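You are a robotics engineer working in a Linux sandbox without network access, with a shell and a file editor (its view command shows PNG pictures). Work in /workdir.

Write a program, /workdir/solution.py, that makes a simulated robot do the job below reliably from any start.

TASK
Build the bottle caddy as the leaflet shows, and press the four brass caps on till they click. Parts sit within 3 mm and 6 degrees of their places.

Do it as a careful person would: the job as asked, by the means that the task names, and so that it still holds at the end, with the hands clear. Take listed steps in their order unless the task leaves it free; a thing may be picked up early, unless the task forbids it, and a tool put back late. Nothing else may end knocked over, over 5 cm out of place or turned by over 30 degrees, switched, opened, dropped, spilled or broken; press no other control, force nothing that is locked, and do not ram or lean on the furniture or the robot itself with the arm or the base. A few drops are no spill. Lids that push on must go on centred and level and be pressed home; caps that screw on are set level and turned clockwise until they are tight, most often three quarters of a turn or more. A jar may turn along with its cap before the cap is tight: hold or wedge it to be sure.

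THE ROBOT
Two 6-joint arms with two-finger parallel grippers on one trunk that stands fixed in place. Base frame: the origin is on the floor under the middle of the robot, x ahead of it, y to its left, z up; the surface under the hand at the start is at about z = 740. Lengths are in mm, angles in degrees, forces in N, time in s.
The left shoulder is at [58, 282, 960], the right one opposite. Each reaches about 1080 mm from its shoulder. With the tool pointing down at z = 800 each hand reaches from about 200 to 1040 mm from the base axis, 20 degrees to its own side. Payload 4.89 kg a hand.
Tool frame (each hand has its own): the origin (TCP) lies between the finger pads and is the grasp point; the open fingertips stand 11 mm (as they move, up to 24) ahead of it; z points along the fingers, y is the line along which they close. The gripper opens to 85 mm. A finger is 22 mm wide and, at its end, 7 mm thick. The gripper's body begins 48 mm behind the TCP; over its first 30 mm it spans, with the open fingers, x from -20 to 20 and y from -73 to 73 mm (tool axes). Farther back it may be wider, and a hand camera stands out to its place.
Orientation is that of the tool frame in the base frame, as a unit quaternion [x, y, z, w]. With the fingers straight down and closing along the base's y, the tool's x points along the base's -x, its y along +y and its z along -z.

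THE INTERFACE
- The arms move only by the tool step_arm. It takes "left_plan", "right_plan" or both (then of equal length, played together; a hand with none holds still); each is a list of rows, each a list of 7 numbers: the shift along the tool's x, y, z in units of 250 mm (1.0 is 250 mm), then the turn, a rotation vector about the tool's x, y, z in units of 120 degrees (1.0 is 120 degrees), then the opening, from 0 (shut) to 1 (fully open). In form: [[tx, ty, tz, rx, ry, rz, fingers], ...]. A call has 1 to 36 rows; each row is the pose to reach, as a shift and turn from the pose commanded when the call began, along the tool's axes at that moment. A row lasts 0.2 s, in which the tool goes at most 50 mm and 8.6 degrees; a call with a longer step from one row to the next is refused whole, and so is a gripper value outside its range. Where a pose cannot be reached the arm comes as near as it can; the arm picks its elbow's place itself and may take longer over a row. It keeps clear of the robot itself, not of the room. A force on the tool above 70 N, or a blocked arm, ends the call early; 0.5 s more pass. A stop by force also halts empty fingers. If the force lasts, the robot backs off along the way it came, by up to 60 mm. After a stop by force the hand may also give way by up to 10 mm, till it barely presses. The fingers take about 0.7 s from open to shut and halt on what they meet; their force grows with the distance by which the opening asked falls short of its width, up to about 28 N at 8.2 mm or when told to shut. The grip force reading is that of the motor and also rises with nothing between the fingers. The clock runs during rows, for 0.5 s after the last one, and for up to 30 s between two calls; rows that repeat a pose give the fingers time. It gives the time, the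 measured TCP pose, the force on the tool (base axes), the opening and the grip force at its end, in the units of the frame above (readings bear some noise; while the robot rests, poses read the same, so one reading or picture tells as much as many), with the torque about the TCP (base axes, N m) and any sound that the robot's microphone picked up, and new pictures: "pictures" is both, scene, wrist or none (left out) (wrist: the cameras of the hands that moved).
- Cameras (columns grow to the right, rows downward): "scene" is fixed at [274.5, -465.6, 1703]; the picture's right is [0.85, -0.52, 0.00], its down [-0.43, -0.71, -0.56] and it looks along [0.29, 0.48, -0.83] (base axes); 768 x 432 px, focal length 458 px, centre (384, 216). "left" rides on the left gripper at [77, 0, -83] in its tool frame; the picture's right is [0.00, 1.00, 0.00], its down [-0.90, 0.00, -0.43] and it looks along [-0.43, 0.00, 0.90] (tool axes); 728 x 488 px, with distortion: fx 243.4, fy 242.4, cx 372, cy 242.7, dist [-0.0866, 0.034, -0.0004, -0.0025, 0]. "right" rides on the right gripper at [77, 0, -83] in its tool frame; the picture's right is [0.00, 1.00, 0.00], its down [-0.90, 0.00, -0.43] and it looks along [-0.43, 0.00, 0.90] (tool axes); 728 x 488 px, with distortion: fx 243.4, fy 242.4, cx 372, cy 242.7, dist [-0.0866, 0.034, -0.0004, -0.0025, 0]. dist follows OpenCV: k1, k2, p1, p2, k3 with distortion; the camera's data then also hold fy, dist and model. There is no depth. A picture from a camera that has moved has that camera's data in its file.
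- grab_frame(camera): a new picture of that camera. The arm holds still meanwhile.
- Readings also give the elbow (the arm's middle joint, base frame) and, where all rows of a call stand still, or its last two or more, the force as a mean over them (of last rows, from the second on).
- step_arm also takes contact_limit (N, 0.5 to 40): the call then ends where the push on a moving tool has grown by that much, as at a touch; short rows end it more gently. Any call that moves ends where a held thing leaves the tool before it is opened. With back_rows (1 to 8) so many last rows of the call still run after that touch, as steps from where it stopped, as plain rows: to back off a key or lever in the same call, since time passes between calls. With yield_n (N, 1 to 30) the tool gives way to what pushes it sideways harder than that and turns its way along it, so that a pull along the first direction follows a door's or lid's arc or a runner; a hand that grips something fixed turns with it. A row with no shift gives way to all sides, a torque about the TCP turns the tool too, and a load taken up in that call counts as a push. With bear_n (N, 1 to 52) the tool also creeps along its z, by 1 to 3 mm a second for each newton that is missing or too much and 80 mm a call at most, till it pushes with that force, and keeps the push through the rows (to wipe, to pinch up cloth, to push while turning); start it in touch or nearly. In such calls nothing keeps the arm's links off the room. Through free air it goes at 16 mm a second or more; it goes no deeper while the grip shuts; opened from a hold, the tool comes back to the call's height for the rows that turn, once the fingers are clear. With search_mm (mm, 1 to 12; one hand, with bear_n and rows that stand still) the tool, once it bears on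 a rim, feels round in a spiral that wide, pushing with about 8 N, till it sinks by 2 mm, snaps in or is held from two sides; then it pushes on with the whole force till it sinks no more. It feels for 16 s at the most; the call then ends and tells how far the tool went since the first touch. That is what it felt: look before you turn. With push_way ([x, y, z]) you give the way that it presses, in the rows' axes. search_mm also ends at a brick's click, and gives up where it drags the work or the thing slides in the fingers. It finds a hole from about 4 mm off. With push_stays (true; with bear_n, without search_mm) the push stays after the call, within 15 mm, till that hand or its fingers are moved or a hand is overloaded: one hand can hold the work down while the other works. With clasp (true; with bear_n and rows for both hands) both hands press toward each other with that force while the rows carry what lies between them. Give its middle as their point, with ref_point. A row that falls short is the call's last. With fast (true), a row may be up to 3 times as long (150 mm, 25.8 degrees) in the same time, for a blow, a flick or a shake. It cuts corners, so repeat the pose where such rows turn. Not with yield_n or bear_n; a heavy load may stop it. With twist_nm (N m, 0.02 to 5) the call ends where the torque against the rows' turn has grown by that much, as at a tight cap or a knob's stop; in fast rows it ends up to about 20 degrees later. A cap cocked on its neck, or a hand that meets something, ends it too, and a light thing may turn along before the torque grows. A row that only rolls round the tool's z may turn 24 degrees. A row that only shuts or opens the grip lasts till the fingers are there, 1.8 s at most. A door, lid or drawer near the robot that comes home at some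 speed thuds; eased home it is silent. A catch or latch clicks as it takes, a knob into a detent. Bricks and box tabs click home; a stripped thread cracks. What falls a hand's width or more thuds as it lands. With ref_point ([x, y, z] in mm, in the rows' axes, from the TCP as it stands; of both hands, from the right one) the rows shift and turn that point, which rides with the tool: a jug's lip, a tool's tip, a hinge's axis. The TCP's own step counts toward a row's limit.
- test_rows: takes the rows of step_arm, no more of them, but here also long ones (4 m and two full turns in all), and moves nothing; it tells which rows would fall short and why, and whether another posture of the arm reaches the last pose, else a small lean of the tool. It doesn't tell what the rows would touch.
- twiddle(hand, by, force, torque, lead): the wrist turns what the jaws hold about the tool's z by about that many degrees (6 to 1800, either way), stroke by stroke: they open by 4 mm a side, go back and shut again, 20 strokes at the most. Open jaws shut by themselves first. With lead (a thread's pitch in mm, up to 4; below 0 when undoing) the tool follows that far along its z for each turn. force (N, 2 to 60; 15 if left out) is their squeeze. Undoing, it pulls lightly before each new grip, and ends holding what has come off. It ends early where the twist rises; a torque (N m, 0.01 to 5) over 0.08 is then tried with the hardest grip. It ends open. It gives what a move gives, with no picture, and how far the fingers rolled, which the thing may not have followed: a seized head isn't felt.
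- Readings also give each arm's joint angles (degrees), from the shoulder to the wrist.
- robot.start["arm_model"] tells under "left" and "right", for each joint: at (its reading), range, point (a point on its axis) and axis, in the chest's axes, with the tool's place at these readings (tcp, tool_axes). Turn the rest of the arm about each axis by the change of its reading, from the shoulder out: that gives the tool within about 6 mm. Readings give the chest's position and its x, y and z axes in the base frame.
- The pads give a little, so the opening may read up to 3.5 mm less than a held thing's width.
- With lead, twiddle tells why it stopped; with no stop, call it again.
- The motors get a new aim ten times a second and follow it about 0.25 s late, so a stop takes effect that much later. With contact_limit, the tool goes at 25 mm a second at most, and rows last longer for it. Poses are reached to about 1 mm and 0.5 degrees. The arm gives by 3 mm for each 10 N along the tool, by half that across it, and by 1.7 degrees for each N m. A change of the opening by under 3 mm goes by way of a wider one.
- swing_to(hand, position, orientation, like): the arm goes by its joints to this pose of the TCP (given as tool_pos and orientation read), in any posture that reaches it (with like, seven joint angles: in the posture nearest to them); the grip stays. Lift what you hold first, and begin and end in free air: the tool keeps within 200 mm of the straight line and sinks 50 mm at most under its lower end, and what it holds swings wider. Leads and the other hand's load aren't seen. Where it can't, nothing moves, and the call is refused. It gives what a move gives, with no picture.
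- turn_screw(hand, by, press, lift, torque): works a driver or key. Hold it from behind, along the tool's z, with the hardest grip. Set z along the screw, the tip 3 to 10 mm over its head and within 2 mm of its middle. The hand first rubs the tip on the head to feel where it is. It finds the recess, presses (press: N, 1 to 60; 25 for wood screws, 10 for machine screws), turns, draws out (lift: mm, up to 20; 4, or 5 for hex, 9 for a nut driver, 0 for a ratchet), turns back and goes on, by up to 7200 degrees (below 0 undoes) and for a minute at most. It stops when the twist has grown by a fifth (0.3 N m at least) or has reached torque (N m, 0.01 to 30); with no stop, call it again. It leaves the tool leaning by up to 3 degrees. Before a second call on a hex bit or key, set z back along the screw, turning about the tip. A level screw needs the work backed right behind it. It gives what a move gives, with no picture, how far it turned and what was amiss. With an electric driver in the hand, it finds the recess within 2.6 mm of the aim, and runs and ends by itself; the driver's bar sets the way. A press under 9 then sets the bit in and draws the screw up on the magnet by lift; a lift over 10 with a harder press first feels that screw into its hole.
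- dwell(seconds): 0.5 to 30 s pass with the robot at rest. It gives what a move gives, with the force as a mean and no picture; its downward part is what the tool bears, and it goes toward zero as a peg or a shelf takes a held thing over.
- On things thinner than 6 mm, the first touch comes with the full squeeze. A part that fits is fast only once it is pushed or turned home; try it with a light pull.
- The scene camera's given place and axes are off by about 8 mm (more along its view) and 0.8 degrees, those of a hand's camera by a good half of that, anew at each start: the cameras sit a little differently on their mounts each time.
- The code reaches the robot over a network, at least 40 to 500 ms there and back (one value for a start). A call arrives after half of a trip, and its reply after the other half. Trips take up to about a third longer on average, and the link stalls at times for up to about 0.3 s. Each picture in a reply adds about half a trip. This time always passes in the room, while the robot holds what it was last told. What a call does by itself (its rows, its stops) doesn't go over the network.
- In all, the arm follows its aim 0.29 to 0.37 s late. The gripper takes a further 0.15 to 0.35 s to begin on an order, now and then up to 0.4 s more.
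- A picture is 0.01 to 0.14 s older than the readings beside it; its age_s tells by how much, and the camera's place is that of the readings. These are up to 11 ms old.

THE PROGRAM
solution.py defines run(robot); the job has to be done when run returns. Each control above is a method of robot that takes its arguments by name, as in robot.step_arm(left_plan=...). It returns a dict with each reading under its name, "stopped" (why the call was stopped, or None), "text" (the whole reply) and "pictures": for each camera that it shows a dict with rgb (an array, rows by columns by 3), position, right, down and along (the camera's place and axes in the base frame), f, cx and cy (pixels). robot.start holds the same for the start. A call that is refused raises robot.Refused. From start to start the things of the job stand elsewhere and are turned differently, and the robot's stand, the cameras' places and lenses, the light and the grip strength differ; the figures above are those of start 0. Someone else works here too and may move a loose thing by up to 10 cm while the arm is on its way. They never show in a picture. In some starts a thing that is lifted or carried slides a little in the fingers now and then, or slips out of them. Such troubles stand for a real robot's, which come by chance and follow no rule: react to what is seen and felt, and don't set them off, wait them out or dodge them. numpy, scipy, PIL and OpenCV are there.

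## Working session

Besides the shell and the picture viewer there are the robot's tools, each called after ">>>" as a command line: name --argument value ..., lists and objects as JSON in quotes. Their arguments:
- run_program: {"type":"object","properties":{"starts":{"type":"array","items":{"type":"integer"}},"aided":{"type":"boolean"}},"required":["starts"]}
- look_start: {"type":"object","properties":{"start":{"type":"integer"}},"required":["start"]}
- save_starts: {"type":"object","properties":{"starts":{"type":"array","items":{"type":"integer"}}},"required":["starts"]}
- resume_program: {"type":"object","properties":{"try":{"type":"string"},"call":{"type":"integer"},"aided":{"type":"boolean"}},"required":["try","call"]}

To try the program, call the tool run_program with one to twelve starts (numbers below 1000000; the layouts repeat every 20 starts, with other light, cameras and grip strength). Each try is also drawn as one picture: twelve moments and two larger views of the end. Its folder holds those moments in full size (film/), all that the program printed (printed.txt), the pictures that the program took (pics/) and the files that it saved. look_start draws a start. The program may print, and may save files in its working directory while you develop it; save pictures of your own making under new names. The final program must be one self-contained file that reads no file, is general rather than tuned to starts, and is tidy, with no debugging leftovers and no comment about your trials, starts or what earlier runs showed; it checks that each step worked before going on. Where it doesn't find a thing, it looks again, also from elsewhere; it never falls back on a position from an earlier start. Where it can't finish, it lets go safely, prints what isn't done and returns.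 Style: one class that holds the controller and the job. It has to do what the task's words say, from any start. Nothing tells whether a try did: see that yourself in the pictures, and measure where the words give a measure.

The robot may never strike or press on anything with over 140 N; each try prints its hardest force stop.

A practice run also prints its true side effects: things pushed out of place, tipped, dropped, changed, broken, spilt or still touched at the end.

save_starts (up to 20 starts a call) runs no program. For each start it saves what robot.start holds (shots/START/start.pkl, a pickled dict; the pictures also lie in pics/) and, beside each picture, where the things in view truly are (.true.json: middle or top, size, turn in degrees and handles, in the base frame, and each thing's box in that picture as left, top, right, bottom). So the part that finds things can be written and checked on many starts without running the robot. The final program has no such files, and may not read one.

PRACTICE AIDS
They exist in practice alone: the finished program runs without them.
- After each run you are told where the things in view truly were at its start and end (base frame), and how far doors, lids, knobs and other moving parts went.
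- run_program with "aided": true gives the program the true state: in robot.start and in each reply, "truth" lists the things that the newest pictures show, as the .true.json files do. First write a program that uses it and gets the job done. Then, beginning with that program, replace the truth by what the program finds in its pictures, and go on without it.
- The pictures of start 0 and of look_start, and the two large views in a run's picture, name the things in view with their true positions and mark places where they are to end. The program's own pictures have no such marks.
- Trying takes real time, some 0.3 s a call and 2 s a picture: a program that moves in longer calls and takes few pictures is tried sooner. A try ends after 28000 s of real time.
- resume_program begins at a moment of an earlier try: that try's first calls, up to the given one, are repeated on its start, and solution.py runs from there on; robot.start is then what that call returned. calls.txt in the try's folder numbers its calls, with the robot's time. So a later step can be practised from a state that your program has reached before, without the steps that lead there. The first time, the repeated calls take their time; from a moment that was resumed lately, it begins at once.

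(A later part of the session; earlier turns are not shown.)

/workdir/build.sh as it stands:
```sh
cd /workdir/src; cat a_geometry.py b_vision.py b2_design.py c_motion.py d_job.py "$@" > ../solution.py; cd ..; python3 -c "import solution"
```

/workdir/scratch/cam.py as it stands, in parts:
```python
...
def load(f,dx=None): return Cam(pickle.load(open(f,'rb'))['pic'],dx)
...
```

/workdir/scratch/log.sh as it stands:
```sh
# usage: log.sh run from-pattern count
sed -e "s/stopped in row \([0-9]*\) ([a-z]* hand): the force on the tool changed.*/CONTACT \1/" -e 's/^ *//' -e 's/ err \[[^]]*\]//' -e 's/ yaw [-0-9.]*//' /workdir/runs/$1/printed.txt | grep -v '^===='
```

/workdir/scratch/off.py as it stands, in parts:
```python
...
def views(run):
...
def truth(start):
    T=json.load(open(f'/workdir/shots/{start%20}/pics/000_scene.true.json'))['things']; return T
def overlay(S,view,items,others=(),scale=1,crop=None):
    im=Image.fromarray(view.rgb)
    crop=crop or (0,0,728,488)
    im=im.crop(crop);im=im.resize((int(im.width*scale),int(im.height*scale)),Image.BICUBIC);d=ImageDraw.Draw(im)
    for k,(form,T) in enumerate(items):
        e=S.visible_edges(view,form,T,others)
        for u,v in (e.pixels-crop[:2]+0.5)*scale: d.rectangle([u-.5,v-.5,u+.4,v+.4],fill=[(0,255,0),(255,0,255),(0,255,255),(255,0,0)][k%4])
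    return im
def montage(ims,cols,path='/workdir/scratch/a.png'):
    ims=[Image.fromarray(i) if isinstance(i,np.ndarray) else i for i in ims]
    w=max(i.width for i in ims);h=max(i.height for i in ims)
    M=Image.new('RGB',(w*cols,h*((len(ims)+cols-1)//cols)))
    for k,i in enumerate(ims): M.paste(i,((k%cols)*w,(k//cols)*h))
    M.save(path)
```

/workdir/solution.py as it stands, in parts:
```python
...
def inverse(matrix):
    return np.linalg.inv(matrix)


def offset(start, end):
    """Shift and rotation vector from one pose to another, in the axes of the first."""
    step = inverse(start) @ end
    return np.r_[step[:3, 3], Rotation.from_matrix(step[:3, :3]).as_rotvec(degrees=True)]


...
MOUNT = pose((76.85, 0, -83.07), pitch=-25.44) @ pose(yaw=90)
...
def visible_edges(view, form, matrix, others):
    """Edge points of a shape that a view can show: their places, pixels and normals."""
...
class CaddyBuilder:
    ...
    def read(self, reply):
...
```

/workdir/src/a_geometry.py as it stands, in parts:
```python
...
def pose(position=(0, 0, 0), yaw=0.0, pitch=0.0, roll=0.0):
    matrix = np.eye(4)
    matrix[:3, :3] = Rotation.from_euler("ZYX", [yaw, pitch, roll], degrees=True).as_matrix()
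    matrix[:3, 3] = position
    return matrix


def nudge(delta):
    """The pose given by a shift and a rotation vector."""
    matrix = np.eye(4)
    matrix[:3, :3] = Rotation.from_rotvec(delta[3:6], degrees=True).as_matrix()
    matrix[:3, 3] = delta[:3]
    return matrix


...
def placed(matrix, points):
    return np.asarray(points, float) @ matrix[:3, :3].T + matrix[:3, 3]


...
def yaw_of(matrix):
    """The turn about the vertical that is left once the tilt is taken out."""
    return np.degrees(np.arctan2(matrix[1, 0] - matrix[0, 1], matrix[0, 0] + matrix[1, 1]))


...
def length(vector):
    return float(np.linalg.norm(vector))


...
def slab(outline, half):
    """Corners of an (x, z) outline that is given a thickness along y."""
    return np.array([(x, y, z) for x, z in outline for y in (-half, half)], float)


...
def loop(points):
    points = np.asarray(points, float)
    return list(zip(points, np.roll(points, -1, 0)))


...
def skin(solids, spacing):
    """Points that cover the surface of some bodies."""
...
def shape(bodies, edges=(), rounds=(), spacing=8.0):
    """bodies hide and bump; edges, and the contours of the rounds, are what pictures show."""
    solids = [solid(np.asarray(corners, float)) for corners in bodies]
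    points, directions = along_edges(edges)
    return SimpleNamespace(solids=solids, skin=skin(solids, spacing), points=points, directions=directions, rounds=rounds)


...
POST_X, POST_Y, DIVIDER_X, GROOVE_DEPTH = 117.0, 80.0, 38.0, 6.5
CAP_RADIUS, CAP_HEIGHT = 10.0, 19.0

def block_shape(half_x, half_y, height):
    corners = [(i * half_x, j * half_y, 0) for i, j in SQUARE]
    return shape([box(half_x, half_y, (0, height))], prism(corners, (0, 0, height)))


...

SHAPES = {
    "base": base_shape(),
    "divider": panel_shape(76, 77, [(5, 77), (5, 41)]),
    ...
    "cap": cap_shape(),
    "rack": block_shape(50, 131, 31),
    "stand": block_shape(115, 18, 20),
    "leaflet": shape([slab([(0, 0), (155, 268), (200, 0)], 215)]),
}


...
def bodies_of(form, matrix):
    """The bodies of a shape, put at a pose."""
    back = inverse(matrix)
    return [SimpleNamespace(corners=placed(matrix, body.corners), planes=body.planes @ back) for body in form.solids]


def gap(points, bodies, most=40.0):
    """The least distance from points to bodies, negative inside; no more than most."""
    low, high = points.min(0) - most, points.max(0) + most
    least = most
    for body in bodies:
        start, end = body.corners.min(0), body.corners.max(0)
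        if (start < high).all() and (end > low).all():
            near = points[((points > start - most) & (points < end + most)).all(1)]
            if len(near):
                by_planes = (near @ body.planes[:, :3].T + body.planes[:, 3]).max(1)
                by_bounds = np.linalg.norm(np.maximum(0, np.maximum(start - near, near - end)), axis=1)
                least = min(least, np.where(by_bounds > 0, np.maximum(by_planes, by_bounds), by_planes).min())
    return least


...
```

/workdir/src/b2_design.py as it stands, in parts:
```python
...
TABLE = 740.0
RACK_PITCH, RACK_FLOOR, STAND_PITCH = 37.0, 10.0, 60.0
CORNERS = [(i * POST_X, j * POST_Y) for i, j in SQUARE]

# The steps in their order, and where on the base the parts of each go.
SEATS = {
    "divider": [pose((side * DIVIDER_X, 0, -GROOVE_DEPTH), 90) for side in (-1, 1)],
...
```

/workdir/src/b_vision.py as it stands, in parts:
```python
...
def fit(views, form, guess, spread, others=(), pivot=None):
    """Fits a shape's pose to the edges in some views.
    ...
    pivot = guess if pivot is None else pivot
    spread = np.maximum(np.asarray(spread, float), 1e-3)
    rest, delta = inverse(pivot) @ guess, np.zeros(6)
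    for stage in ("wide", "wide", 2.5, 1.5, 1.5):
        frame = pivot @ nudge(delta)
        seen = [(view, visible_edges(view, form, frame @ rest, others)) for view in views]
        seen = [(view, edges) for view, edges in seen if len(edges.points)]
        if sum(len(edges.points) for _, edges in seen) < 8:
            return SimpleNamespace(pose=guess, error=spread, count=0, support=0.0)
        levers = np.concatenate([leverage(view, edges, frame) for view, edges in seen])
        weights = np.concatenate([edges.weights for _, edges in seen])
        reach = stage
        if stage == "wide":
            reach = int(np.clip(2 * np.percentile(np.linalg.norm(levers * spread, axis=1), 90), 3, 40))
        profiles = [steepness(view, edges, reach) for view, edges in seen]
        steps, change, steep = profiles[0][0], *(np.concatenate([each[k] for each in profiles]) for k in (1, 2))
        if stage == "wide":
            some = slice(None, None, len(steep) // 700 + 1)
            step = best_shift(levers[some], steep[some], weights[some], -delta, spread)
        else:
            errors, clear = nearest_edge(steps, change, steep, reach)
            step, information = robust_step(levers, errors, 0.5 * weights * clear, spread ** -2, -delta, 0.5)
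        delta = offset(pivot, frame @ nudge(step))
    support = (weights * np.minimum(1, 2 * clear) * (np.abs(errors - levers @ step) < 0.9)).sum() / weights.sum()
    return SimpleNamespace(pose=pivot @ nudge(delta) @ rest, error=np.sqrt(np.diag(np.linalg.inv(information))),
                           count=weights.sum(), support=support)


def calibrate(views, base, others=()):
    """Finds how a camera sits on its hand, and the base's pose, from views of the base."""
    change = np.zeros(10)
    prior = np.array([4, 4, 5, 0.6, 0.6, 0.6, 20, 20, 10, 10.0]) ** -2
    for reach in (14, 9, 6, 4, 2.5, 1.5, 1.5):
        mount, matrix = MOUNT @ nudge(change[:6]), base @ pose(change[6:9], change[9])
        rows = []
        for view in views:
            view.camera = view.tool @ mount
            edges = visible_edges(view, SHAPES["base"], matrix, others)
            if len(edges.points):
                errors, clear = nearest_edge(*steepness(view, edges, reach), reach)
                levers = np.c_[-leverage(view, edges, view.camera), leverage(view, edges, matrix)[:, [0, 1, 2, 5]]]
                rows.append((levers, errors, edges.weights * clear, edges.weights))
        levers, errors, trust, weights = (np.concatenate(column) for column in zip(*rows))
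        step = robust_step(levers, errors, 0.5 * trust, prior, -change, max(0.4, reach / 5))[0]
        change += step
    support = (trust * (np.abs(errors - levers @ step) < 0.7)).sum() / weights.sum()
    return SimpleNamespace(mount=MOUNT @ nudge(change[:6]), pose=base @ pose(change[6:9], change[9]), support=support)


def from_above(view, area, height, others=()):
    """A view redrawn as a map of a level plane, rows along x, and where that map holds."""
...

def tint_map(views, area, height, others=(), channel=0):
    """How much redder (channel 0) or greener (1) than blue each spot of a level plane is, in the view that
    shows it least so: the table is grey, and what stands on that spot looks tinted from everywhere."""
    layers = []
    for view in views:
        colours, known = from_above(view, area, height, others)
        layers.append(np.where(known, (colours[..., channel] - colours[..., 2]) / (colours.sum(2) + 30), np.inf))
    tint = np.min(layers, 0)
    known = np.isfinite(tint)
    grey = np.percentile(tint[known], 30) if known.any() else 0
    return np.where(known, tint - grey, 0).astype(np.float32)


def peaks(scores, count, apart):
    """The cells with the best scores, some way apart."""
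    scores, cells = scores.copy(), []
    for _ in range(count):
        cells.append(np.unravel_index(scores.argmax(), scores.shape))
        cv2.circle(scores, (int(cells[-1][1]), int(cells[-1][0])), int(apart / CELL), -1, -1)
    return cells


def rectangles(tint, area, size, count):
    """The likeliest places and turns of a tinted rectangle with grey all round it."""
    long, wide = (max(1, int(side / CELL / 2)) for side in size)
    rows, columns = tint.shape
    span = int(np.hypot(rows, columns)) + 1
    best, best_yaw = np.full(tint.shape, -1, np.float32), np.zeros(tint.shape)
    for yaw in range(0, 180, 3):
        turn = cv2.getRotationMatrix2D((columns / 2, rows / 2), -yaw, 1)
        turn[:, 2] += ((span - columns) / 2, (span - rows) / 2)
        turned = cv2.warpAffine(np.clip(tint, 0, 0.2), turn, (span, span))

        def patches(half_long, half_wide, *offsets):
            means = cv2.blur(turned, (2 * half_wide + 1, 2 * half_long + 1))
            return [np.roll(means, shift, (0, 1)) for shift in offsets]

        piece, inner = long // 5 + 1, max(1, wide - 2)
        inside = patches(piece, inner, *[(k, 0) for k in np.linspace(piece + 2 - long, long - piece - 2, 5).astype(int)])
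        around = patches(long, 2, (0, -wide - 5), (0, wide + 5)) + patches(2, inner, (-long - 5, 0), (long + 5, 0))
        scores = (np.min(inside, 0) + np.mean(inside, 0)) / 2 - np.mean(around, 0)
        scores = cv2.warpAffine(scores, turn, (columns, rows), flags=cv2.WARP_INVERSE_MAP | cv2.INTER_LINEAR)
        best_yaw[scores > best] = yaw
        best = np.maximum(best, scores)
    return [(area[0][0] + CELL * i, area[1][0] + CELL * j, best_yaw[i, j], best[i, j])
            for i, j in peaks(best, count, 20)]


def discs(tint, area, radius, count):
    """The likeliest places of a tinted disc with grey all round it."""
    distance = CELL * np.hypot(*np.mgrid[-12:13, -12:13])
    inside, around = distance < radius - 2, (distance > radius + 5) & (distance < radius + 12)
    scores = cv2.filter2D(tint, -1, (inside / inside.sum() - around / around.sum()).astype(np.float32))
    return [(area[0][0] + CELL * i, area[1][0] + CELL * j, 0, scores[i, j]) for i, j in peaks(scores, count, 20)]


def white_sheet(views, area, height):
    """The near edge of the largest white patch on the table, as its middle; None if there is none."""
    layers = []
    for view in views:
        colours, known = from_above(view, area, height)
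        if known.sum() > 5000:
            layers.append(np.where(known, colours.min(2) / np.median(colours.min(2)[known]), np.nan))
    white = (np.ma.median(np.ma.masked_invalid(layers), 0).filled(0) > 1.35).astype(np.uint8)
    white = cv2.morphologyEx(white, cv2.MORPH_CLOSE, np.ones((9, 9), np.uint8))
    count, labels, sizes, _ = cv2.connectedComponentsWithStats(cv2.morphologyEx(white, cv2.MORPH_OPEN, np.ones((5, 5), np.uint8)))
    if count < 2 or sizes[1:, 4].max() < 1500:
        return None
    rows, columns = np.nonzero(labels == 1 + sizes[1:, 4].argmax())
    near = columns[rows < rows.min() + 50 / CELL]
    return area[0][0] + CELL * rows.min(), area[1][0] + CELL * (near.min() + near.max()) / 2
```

View /workdir/scratch/a.png

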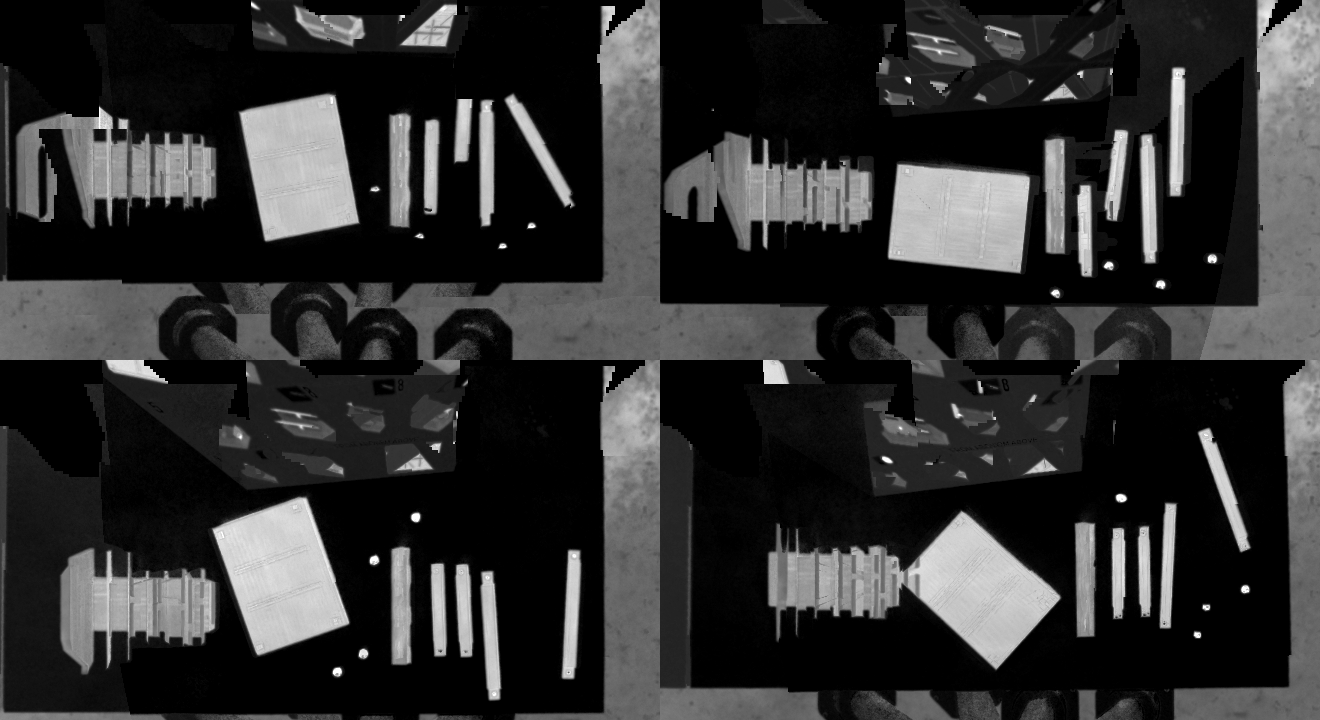

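View /workdir/scratch/b.png

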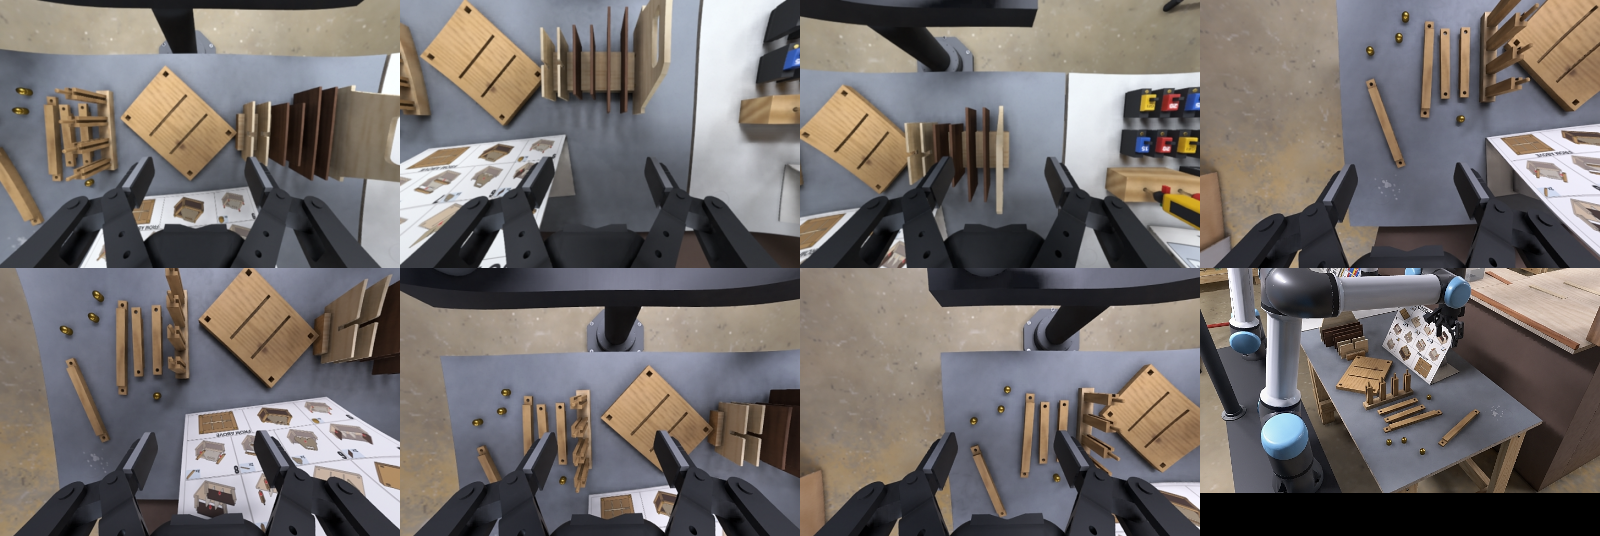

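```bash
cd /workdir && cp -r src scratch/src_v1 && python3 - <<'E'
import re
p='src/a_geometry.py'; s=open(p).read()
s=s.replace('''    "leaflet": shape([slab([(0, 0), (155, 268), (200, 0)], 215)]),
}
''','''    "leaflet": leaflet_shape(),
}
''')
s=s.replace('''SHAPES = {
''','''def leaflet_shape():
    """A sheet that leans back on a prop, from its foot toward +x."""
    sheet = [(0, -210, 0), (0, 210, 0), (148.5, 210, 257), (148.5, -210, 257)]
    return shape([slab([(0, 0), (148.5, 257), (200, 0)], 210)], loop(sheet))


SHAPES = {
''',1)
s=s.replace('''def gap(points''','''def compound(pieces):
    """One shape out of several, each at a pose."""
    return SimpleNamespace(solids=[body for form, matrix in pieces for body in bodies_of(form, matrix)],
                           points=np.concatenate([placed(matrix, form.points) for form, matrix in pieces]),
                           directions=np.concatenate([form.directions @ matrix[:3, :3].T for form, matrix in pieces]),
                           rounds=[placed(matrix, cloud) for form, matrix in pieces for cloud in form.rounds])


def gap(points''')
s=s.replace('CAP_RADIUS, CAP_HEIGHT = 10.0, 19.0','CAP_RADIUS, CAP_HEIGHT = 10.0, 18.5')
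open(p,'w').write(s)

p='src/b_vision.py'; s=open(p).read()
i=s.index('def white_sheet')
s=s[:i]+'''def candidates(kind, views, area, others):
    """Poses on the table at which a kind of thing may stand, the likeliest first."""
    if kind == "leaflet":
        places = rectangles(white_map(views, area, TABLE + 8), area, (420, 16), 2)
        return [pose((x, y, TABLE), yaw - 90) @ pose((-8, 0, 0)) for x, y, yaw in places]
    if kind == "cap":
        places = discs(tint_map(views, area, TABLE + 9, others, 1), area, CAP_RADIUS, 7)
    else:
        size = np.ptp(SHAPES[kind].skin, axis=0)
        places = rectangles(tint_map(views, area, TABLE + size[2] / 2, others), area, size[:2], 4)
    return [pose((x, y, TABLE - SHAPES[kind].skin[:, 2].min()), yaw) for x, y, yaw in places]
'''
s=s.replace('''


def tint_map''','''

def tint_map''')
s=s.replace('''def peaks(scores, count, apart):
    """The cells with the best scores, some way apart."""
    scores, cells = scores.copy(), []
    for _ in range(count):
''','''def white_map(views, area, height):
    """How much whiter than the table each spot of a level plane is in most views, on the scale of a tint."""
    layers = []
    for view in views:
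        colours, known = from_above(view, area, height)
        if known.sum() > 5000:
            white = colours.min(2)
            layers.append(np.ma.masked_where(~known, white / (np.median(white[known]) + 1) - 1))
    return 0.4 * np.ma.median(np.ma.stack(layers), 0).filled(0).astype(np.float32)


def peaks(scores, count, apart):
    """The cells with the best scores, some way apart, as far as they stand out."""
    scores, cells = scores.copy(), []
    while len(cells) < count and scores.max() > 0.04:
''')
s=s.replace('''best_yaw[i, j], best[i, j])
            for i, j in peaks(best, count, 20)]''','''best_yaw[i, j]) for i, j in peaks(best, count, 20)]''')
s=s.replace(''', 0, scores[i, j]) for i, j in peaks(scores, count, 20)]''',''', 0) for i, j in peaks(scores, count, 20)]''')
s=s.replace('''    support = (weights * np.minimum(1, 2 * clear) * (np.abs(errors - levers @ step) < 0.9)).sum() / weights.sum()
    return SimpleNamespace(pose=pivot @ nudge(delta) @ rest, error=np.sqrt(np.diag(np.linalg.inv(information))),
                           count=weights.sum(), support=support)''','''    met = np.minimum(1, 2 * clear) * (np.abs(errors - levers @ step) < 0.9)
    bearing = weights * levers[:, :2].T ** 2 / ((levers[:, :3] ** 2).sum(1) + 1e-9)
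    return SimpleNamespace(pose=pivot @ nudge(delta) @ rest, error=np.sqrt(np.diag(np.linalg.inv(information))),
                           count=weights.sum(), support=weights @ met / weights.sum(),
                           sides=bearing @ met / (bearing.sum(1) + 1e-9))''')
s=s.replace('count=0, support=0.0)','count=0, support=0.0, sides=np.zeros(2))')
open(p,'w').write(s)
p='src/a_geometry.py'; s=open(p).read()
s=s.replace('block_shape(50, 131, 31)','block_shape(131, 50, 31)')
open(p,'w').write(s)
p='src/b2_design.py'; s=open(p).read()
s=s.replace('''RACK_PITCH, RACK_FLOOR, STAND_PITCH = 37.0, 10.0, 60.0
''','')
s=s.replace('''
# The steps in''','''
# How the kit is packed.
BOARDS = ("divider", "divider", "short side", "short side", "long side", "long side", "handle")
STOCK = {"rack": [(kind, pose((37 * (k - 3), 0, 10), 90)) for k, kind in enumerate(BOARDS)],
         "stand": [("post", pose((60 * k - 90, 0, 20))) for k in range(4)]}

# The steps in''')
open(p,'w').write(s)
E
sh build.sh; cd scratch; cat > t11.py <<'E'
from off import *
import solution as S,time
area=((230,1050),(-620,700))
ims=[]
for run in sys.argv[1:]:
    V=[v for v in views(run) if v.tag=='survey']; st=int(run.split('start')[1]); T=truth(st)
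    hb=[t for t in T if 'handle' in t['name']][0]['centre']
    others=[]
    print(run)
    def tr(kind):
        if kind=='leaflet': return [(hb[0]+245,hb[1]-532,0)]
        if kind=='rack': return [(hb[0],hb[1]-111,90)]
        if kind=='stand': return [(hb[0],hb[1]-617,0)]
        return [(*t['centre'][:2],t['yaw']) for t in T if kind in t['name']] or [(0,0,0)]
    for kind,n in (('leaflet',1),('base',1),('rack',1),('stand',1),('long rail',2),('short rail',2),('cap',4)):
        t=time.time(); C=S.candidates(kind,V,area,others); F=[]
        form=S.compound([(S.SHAPES[kind],np.eye(4))]+[(S.SHAPES[k],p) for k,p in S.STOCK.get(kind,[])])
        if kind=='rack': C=[C[0]@S.pose((d,0,0),a) for d in(0,-37,37) for a in (0,180)]
        for c in C:
            near=sorted(V,key=lambda v:S.length(v.camera[:3,3]-c[:3,3]))[:2]
            f=S.fit(near,form,c,(6,6,2,0,0,2.5),others); F.append(f)
        o=''
        for f in F:
            x,y=f.pose[:2,3];a=S.yaw_of(f.pose)
            d=min(((x-p,y-q,(a-r+90)%180-90) for p,q,r in tr(kind)),key=lambda d:np.hypot(*d[:2]))
            o+=' %.2f/%.2f/%.2f%s'%(f.support,*f.sides,'(%d,%d,%d)'%d if np.hypot(*d[:2])<60 else '(%d,%d)'%(x,y) if kind=='cap' else '')
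        print('  ',kind,o,'%.1fs'%(time.time()-t))
        F.sort(key=lambda f:-f.support)
        for f in F[:n]: others+=S.bodies_of(form,f.pose)
        if kind=='leaflet': ims.append(overlay(S,V[4],[(form,F[0].pose)]))
montage(ims,2)
E
python3 t11.py 006_start0 006_start2 006_start4 006_start15
```

```text
006_start0
   leaflet  1.00/1.00/1.00(-8,-2,-2) 0.99/0.99/0.98(-8,-2,-2) 1.3s
   base  0.64/0.64/0.57(-6,0,0) 0.63/0.64/0.57(-6,0,0) 0.43/0.51/0.24(-2,-22,0) 0.56/0.58/0.55(-1,-2,0) 1.4s
   rack  0.11/0.08/0.21 0.10/0.08/0.17 0.11/0.09/0.16 0.11/0.09/0.23 0.10/0.07/0.21 0.07/0.05/0.17 2.2s
   stand  0.16/0.10/0.23 0.24/0.09/0.32 0.25/0.05/0.36 0.18/0.07/0.29 2.0s
   long rail  0.95/0.87/0.98(-5,0,0) 0.71/0.34/0.80(16,0,0) 0.70/0.22/0.82(-21,0,0) 0.28/0.18/0.30 1.9s
   short rail  0.05/0.08/0.04 0.71/0.04/0.78(-31,2,0) 0.27/0.12/0.29 0.15/0.24/0.13 1.8s
   cap  0.83/0.75/0.91(491,-365) 0.82/0.70/0.95(452,-305) 0.59/0.62/0.60(747,-323) 0.74/0.69/0.73(501,-273) 0.82/0.73/0.92(471,-140) 0.17/0.07/0.26(933,-515) 0.25/0.16/0.38(588,-72) 1.5s
006_start2
   leaflet  0.72/0.74/0.81 0.41/0.36/0.89 1.2s
   base  0.56/0.70/0.34(-6,5,0) 0.59/0.73/0.38(-2,4,0) 0.45/0.57/0.18(19,3,0) 0.49/0.40/0.56(-5,11,0) 1.4s
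   rack  0.87/0.88/0.82(0,4,0) 0.40/0.43/0.31(-1,4,0) 0.57/0.61/0.45(-1,-32,0) 0.36/0.39/0.29(-1,-33,0) 0.53/0.58/0.43(0,41,0) 0.42/0.46/0.25(-1,40,0) 2.2s
   stand  0.69/0.80/0.62(-5,8,0) 0.16/0.14/0.18 0.20/0.12/0.25 0.18/0.05/0.29 1.9s
   long rail  0.94/0.86/0.98(-5,8,0) 0.90/0.94/0.89(-5,9,0) 0.54/0.26/0.69(18,9,0) 0.68/0.43/0.83(-14,8,0) 1.8s
   short rail  0.92/1.00/0.90(-5,9,0) 0.98/0.94/0.99(-5,9,0) 0.63/0.39/0.69(-14,9,0) 0.61/0.35/0.72(10,9,0) 1.8s
   cap  0.95/0.91/0.99(378,-301) 0.90/0.83/0.94(429,-406) 0.83/0.70/0.96(415,-197) 0.70/0.74/0.60(363,-94) 0.83/0.83/0.77(802,-335) 0.69/0.70/0.67(567,-331) 0.25/0.15/0.37(942,-523) 1.4s
006_start4
   leaflet  0.12/0.04/0.28 1.00/1.00/1.00(4,14,5) 1.2s
   base  0.87/0.83/0.97(-2,-1,0) 0.54/0.77/0.18(5,-24,0) 0.57/0.75/0.23(-8,16,0) 0.47/0.24/0.87(-9,-4,0) 1.3s
   rack  0.90/0.91/0.86(-1,-1,0) 0.46/0.47/0.46(-1,-1,0) 0.63/0.65/0.55(-1,-38,0) 0.39/0.38/0.47(-1,-38,0) 0.58/0.61/0.50(-1,35,0) 0.50/0.51/0.44(-1,35,0) 2.1s
   stand  0.78/0.68/0.80(-3,-2,0) 0.19/0.06/0.34 0.17/0.05/0.35 0.19/0.15/0.22 2.0s
   long rail  0.98/0.94/0.99(-2,-2,0) 0.94/0.99/0.92(-2,-2,0) 0.68/0.29/0.78(-24,-4,0) 0.66/0.27/0.76(-24,-1,0) 1.8s
   short rail  0.99/0.98/0.99(-3,-1,0) 0.99/0.96/1.00(-2,-2,0) 0.73/0.61/0.77(4,-1,0) 0.85/0.39/0.93(5,-2,0) 1.8s
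   cap  0.93/0.88/0.96(633,-132) 0.75/0.59/0.90(325,24) 0.87/0.77/0.95(361,-26) 0.83/0.74/0.90(547,-49) 0.29/0.35/0.32(918,-522) 0.23/0.38/0.13(912,-512) 0.13/0.16/0.11(230,381) 1.5s
006_start15
   leaflet  0.68/0.67/0.74 0.26/0.29/0.02 1.3s
   base  0.71/0.78/0.65(-2,-5,0) 0.71/0.78/0.64(-2,-5,0) 0.29/0.31/0.27(-5,0,3) 0.71/0.78/0.65(-2,-5,0) 1.4s
   rack  0.78/0.78/0.75(-1,-4,0) 0.40/0.44/0.36(-2,-4,0) 0.50/0.51/0.50(-2,-41,0) 0.32/0.35/0.32(-1,-40,0) 0.47/0.48/0.42(-1,32,0) 0.41/0.44/0.33(-2,32,0) 2.2s
   stand  0.45/0.42/0.47(3,1,0) 0.20/0.12/0.25 0.20/0.11/0.26 0.21/0.11/0.26 1.9s
   long rail  0.76/0.86/0.75(1,0,0) 0.62/0.75/0.58(0,-1,0) 0.61/0.41/0.67(22,7,1) 0.42/0.25/0.50(16,-1,0) 1.8s
   short rail  0.71/0.52/0.78(2,-3,1) 0.54/0.63/0.51(-1,0,0) 0.71/0.42/0.89(0,1,1) 0.40/0.31/0.44(-9,0,0) 1.8s
   cap  0.73/0.71/0.76(673,-223) 0.67/0.70/0.65(487,-469) 0.69/0.60/0.70(393,-377) 0.66/0.63/0.64(449,-395) 0.51/0.38/0.63(447,-274) 0.52/0.52/0.54(609,-266) 0.29/0.10/0.47(548,-266) 1.5s
```

View /workdir/scratch/a.png

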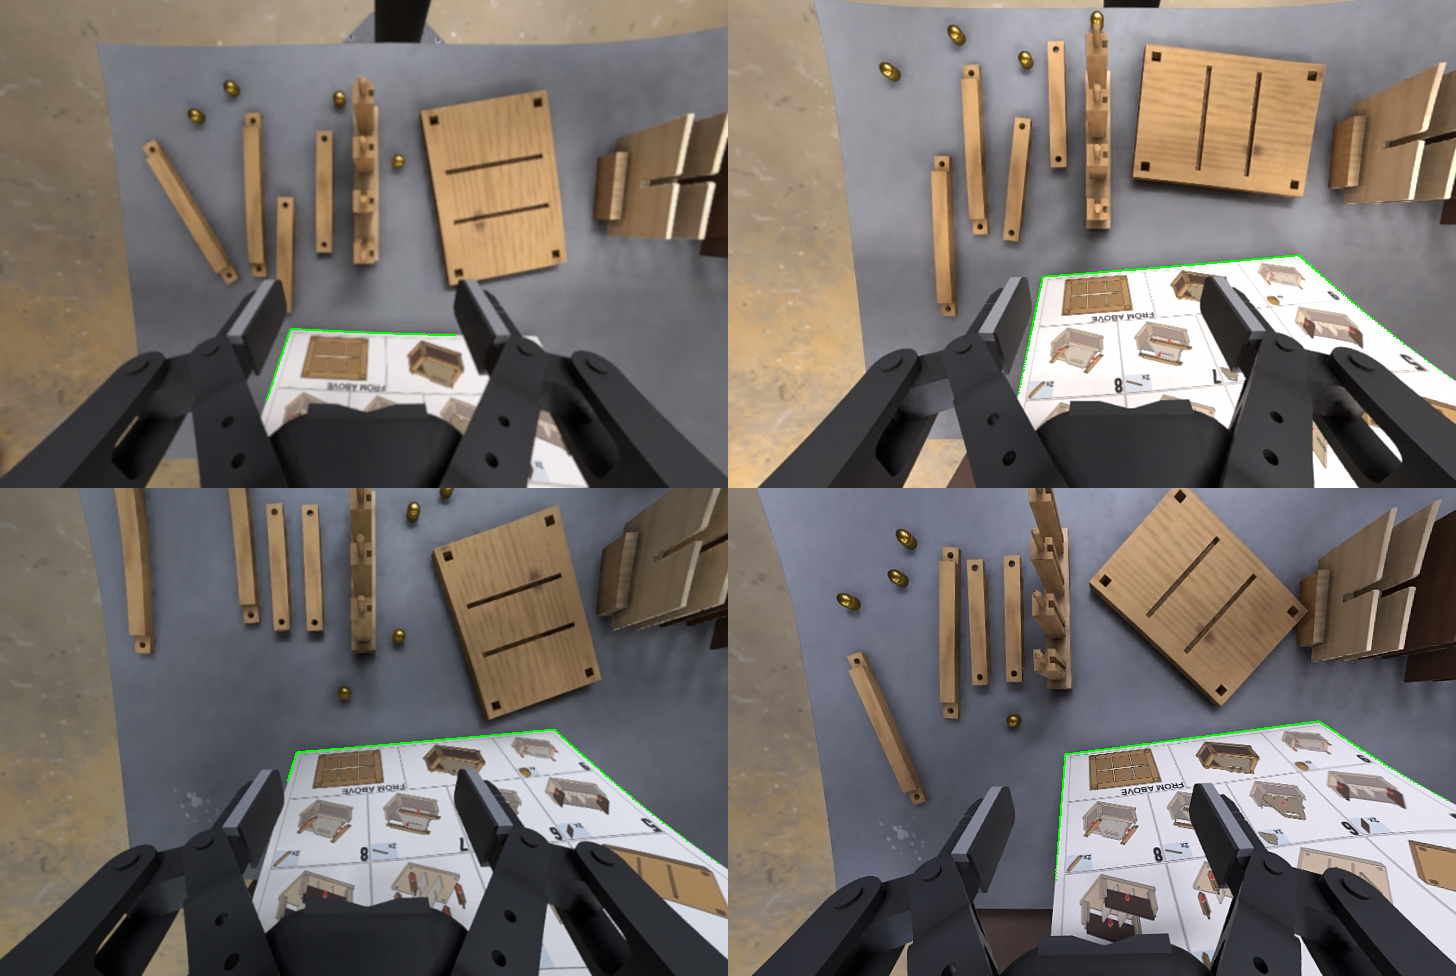

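```bash
cd /workdir/scratch; for r in 006_start2 007_start2 006_start0 006_start4 006_start15; do echo $r; sh log.sh $r | awk '/INSERTED True/{f=1} f&&/measure/&&!/base/{print; f=0}' | sed -e 's/ d \[[^]]*\]//' -e 's/measure //' ; done; cat ../runs/007_start2/calls.txt | head -8; python3 - <<'E'
import pickle
s=pickle.load(open('/workdir/shots/0/start.pkl','rb'))
print([k for k in s])
E
```

```text
006_start2
divider 5 n 153 sup 0.97 vs seat [0.75 0.85 1.54 0.59 0.36 0.14]
divider 8 n 146 sup 1.00 vs seat [0.62 -0.14 -0.96 0.12 -0.47 0.08]
post 3 n 163 sup 0.92 vs seat [-0.19 -0.14 0.15 -0.33 -0.05 -0.25]
post 4 n 181 sup 0.97 vs seat [-0.81 -0.12 -0.65 0.19 -0.16 0.02]
post 2 n 174 sup 0.91 vs seat [-0.19 0.53 0.40 0.02 -0.23 -0.04]
post 1 n 173 sup 0.90 vs seat [-0.03 0.10 -0.74 -0.07 -0.07 -0.06]
long side 7 n 138 sup 0.79 vs seat [-0.34 0.49 -0.21 0.09 -0.43 -0.03]
long side 10 n 139 sup 0.88 
long side 10 n 173 sup 0.74 vs seat [-0.05 -0.35 0.78 0.34 -0.46 0.10]
short side 6 n 88 sup 0.81 vs seat [0.11 0.04 0.55 0.11 -0.06 -0.38]
short side 9 n 88 sup 0.68 vs seat [-0.83 -0.43 0.14 0.12 0.40 0.07]
handle 11 n 267 sup 0.97 vs seat [0.53 0.97 0.40 -0.24 0.21 0.07]
long rail 12 n 180 sup 0.99 vs seat [-0.12 1.18 -0.21 -0.16 -0.08 -0.15]
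long rail 14 n 183 sup 0.99 vs seat [-0.15 -0.17 -0.61 0.05 0.10 0.22]
short rail 15 n 146 sup 0.85 vs seat [-0.26 1.38 1.38 -0.07 -0.72 0.73]
007_start2
short rail 13 n 129 sup 0.81 vs seat [-0.11 -0.61 -0.35 -0.77 -0.76 -0.40]
006_start0
divider 5 n 133 sup 0.98 vs seat [1.25 0.12 0.43 0.06 -0.01 -0.03]
divider 8 n 128 sup 1.00 vs seat [-0.50 -0.50 0.53 -0.13 0.44 -0.03]
post 2 n 156 sup 0.97 vs seat [-0.18 0.19 -0.16 -0.23 -0.09 -0.06]
post 3 n 179 sup 0.75 vs seat [-0.36 0.34 -0.44 -0.18 -0.19 -0.26]
post 4 n 169 sup 0.93 vs seat [0.04 0.49 -0.47 0.04 0.28 -0.01]
post 1 n 169 sup 0.90 vs seat [-0.40 -0.42 -0.56 0.41 0.13 0.16]
006_start4
006_start15
divider 5 n 153 sup 0.96 vs seat [-0.40 0.09 0.50 -0.58 0.02 0.52]
divider 8 n 147 sup 0.96 vs seat [0.68 0.21 0.14 -0.13 0.04 -0.04]
post 4 n 181 sup 0.94 vs seat [0.48 -0.15 0.05 -0.00 0.16 -0.24]
post 3 n 183 sup 0.89 vs seat [-0.02 -0.44 -0.41 -0.01 -0.22 -0.33]
post 2 n 177 sup 0.92 vs seat [0.46 0.33 -0.07 -0.06 -0.03 -0.14]
post 1 n 169 sup 0.83 vs seat [0.21 -0.54 -0.83 0.08 0.13 0.21]
1 2.6 s step_arm
2 4.3 s step_arm
3 4.4 s grab_frame
4 7.1 s step_arm
5 7.2 s grab_frame
6 9.4 s step_arm
7 9.5 s grab_frame
8 11.1 s step_arm
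['stopped', 'text', 'time', 'left_tool_pos', 'left_orientation', 'left_force', 'left_wrist_torque', 'left_gripper_width', 'left_gripper_force', 'left_joint angles', 'left_elbow', 'right_tool_pos', 'right_orientation', 'right_force', 'right_wrist_torque', 'right_gripper_width', 'right_gripper_force', 'right_joint angles', 'right_elbow', 'chest position', 'chest axes', 'pictures', 'arm_model']
```

```bash
cd /workdir/scratch; cat > t13.py <<'E'
from off import *
import solution as S,time
def mounts(V):
    m={}
    for v in V:
        if v.tag not in('survey','cal'): m[v.hand]=S.inverse(v.tool)@v.camera
    return m
def world(v,skip=()):
    return [b for i,(k,p,g,s) in enumerate(v.things) if g is None and i not in skip and k not in('rack',) for b in S.bodies_of(S.SHAPES[k],p)]
for run in ['006_start2','006_start0','006_start15']:
    V=views(run); M=mounts(V)
    early=[v for v in V if v.tag in('survey','cal') and v.hand in M]
    for v in early: v.camera=v.tool@M[v.hand]
    first=[v for v in V if v.tag=='divider'][0]
    for i,(k,p,g,s) in enumerate(first.things):
        if k!='post': continue
        top=S.placed(p,(0,0,90)); others=world(first,[i])
        near=sorted((v for v in early if len(S.visible_edges(v,S.SHAPES[k],p,others).points)>100),key=lambda v:S.length(v.camera[:3,3]-top))[:3]
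        F=[S.fit(near,S.SHAPES[k],p@S.pose(yaw=a),(2,2,.5,.5,.5,2),others) for a in(0,90,180,270)]
        o=' '.join('%.2f'%f.support for f in F)
        pv=[v for v in V if v.tag=='post' and v.things[i][2] is None and v.things[i][3] is None and S.length(v.tool[:2,3]-p[:2,3])<12][:2]
        if pv:
            others=world(pv[0],[i])
            F=[S.fit(pv,S.SHAPES[k],p@S.pose(yaw=a),(2,2,.5,.5,.5,2),others) for a in(0,90,180,270)]
            o+='  | '+' '.join('%.2f'%f.support for f in F)
        print(run,i,o)
V=views('006_start2')
for v in V[25::5]:
    T=v.things; b=[t for t in T if t[0]=='base'][0]
    ids=[i for i,t in enumerate(T) if t[0]=='base' or t[3] is not None]
    if S.length(v.tool[:2,3]-b[1][:2,3])>230: continue
    form=S.compound([(S.SHAPES[T[i][0]],S.inverse(b[1])@T[i][1]) for i in ids]); t=time.time()
    f=S.fit([v],form,b[1],(3,3,0,0,0,1.5),world(v,ids)); t=time.time()-t
    g=S.fit([v],form,b[1]@S.pose((30,25,0),8),(3,3,0,0,0,1.5),world(v,ids))
    print(v.index,v.tag,len(ids),S.offset(b[1],f.pose)[[0,1,5]],'n %d sup %.2f'%(f.count,f.support),f.sides,'%.1fs'%t,'wrong: %.2f'%g.support)
E
python3 t13.py
```

```text
006_start2 1 0.91 0.87 0.72 0.77  | 0.79 0.73 0.64 0.71
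006_start2 2 0.88 0.80 0.66 0.75  | 0.89 0.86 0.83 0.88
006_start2 3 0.87 0.82 0.76 0.83  | 0.82 0.78 0.69 0.72
006_start2 4 0.90 0.85 0.82 0.86  | 0.86 0.87 0.82 0.82
006_start0 1 0.81 0.73 0.68 0.79  | 0.85 0.82 0.78 0.81
006_start0 2 0.86 0.80 0.67 0.75  | 0.84 0.77 0.65 0.76
006_start0 3 0.74 0.66 0.60 0.71  | 0.68 0.63 0.52 0.61
006_start0 4 0.87 0.85 0.76 0.80  | 0.89 0.85 0.76 0.82
006_start15 1 0.92 0.88 0.70 0.77  | 0.78 0.71 0.62 0.71
006_start15 2 0.89 0.83 0.65 0.73  | 0.80 0.74 0.68 0.75
006_start15 3 0.85 0.79 0.75 0.84  | 0.89 0.83 0.73 0.82
006_start15 4 0.85 0.78 0.75 0.85  | 0.86 0.81 0.74 0.77
25 divider 1 [-0.01 -0.05 -0.05] n 621 sup 0.95 [0.91 0.99] 0.1s wrong: 0.03
30 divider 2 [0.01 0.   0.  ] n 548 sup 0.98 [0.96 1.  ] 0.1s wrong: 0.05
35 divider 2 [-0.05 -0.02 -0.03] n 497 sup 0.80 [0.8  0.79] 0.1s wrong: 0.08
40 post 3 [-0.03 -0.92  0.09] n 418 sup 0.83 [0.79 0.88] 0.1s wrong: 0.04
50 post 5 [-0.2   0.61 -0.01] n 621 sup 0.83 [0.87 0.91] 0.1s wrong: 0.08
55 post 6 [-0.07 -0.02 -0.18] n 1080 sup 0.84 [0.83 0.89] 0.1s wrong: 0.10
60 post 7 [0.03 0.02 0.05] n 824 sup 0.90 [0.92 0.91] 0.1s wrong: 0.10
65 long side 7 [-0.33  0.24 -0.11] n 932 sup 0.85 [0.84 0.84] 0.1s wrong: 0.17
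75 long side 8 [ 0.08 -1.24  0.19] n 986 sup 0.80 [0.82 0.77] 0.1s wrong: 0.15
80 short side 9 [-0.5  -0.58  0.12] n 1208 sup 0.79 [0.74 0.8 ] 0.2s wrong: 0.21
95 handle 12 [0.1  0.07 0.14] n 1313 sup 0.59 [0.64 0.57] 0.2s wrong: 0.14
100 long rail 12 [-0.04  0.09  0.24] n 615 sup 0.61 [0.74 0.38] 0.2s wrong: 0.12
105 long rail 13 [ 0.68  0.15 -0.15] n 1051 sup 0.58 [0.67 0.61] 0.2s wrong: 0.14
```

```bash
cd /workdir && python3 - <<'E'
p='src/b_vision.py'; s=open(p).read()
s=s.replace("for reach in (14, 9, 6, 4, 2.5, 1.5, 1.5):","for reach in (24, 18, 14, 9, 6, 4, 2.5, 1.5, 1.5):")
s=s.replace('''    support = (trust * (np.abs(errors - levers @ step) < 0.7)).sum() / weights.sum()
    return SimpleNamespace(mount=MOUNT @ nudge(change[:6]), pose=base @ pose(change[6:9], change[9]), support=support)''',
'''    supports = [trust @ (np.abs(errors - levers @ step) < 0.9) / weights.sum() for levers, errors, trust, weights in rows]
    return SimpleNamespace(mount=MOUNT @ nudge(change[:6]), pose=base @ pose(change[6:9], change[9]), supports=supports)''')
s=s.replace('''        levers, errors, trust, weights = (np.concatenate(column) for column in zip(*rows))
''','''        levers, errors, trust, _ = (np.concatenate(column) for column in zip(*rows))
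''')
open(p,'w').write(s)
E
sh build.sh; cd scratch; cat > t14.py <<'E'
from off import *
import solution as S,time
rnd=np.random.default_rng(0)
for run in ['006_start2','006_start0','006_start15','006_start4']:
    V=views(run); first=[v for v in V if v.tag=='divider'][0]
    b=[t for t in first.things if t[0]=='base'][0][1]
    others=[x for k,p,g,s in first.things if k not in('base','rack') for x in S.bodies_of(S.SHAPES[k],p)]
    for h in S.HANDS:
        C=[v for v in V if v.tag=='cal' and v.hand==h]; o=''
        for r in (0,10,10,15,15,22):
            a=rnd.uniform(0,7); f=S.calibrate(C,b@S.pose((r*np.cos(a),r*np.sin(a),0),rnd.normal()*1.5*(r>0)),others)
            o+=' %.1f(%.2f)'%(S.length(S.offset(b,f.pose)[:3]),min(f.supports))
            if r==0: first_=S.offset(S.MOUNT,f.mount)
        print(run,h,len(C),first_,o)
E
python3 t14.py
```

```text
006_start2 left 9 [-4.69 -0.47  0.57 -0.16  0.11 -0.34]  0.0(0.88) 0.0(0.88) 0.0(0.88) 0.0(0.88) 0.0(0.88) 0.0(0.88)
006_start2 right 9 [-7.04  4.17 -0.31 -0.14 -0.37  0.01]  0.1(0.91) 0.1(0.91) 0.1(0.91) 0.1(0.91) 0.1(0.91) 0.1(0.91)
006_start0 left 9 [-0.32  2.81 -8.26  0.06  0.45  0.69]  0.0(0.93) 0.0(0.93) 0.0(0.93) 0.0(0.93) 0.0(0.93) 0.0(0.93)
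006_start0 right 9 [ 1.85  1.88 -1.39 -0.6  -0.38  0.18]  0.2(0.99) 0.2(0.99) 0.2(0.99) 0.2(0.99) 0.2(0.99) 0.2(0.99)
006_start15 left 9 [ 3.59 -1.12 -4.49 -0.48  0.31 -0.13]  0.0(0.87) 0.0(0.87) 0.0(0.87) 0.0(0.87) 0.0(0.87) 0.0(0.87)
006_start15 right 9 [-0.33 -4.61  4.68 -0.44 -0.07  0.84]  0.1(0.99) 0.1(0.99) 0.1(0.99) 0.1(0.99) 0.1(0.99) 0.1(0.99)
006_start4 left 9 [-1.33 -0.99 -2.07 -0.38  0.46  0.01]  0.0(0.91) 0.0(0.91) 0.0(0.91) 0.0(0.91) 0.0(0.91) 0.0(0.91)
006_start4 right 9 [1.01 2.6  0.4  0.02 0.19 0.24]  0.1(0.99) 0.1(0.99) 0.1(0.99) 0.1(0.99) 0.1(0.99) 0.1(0.99)
```

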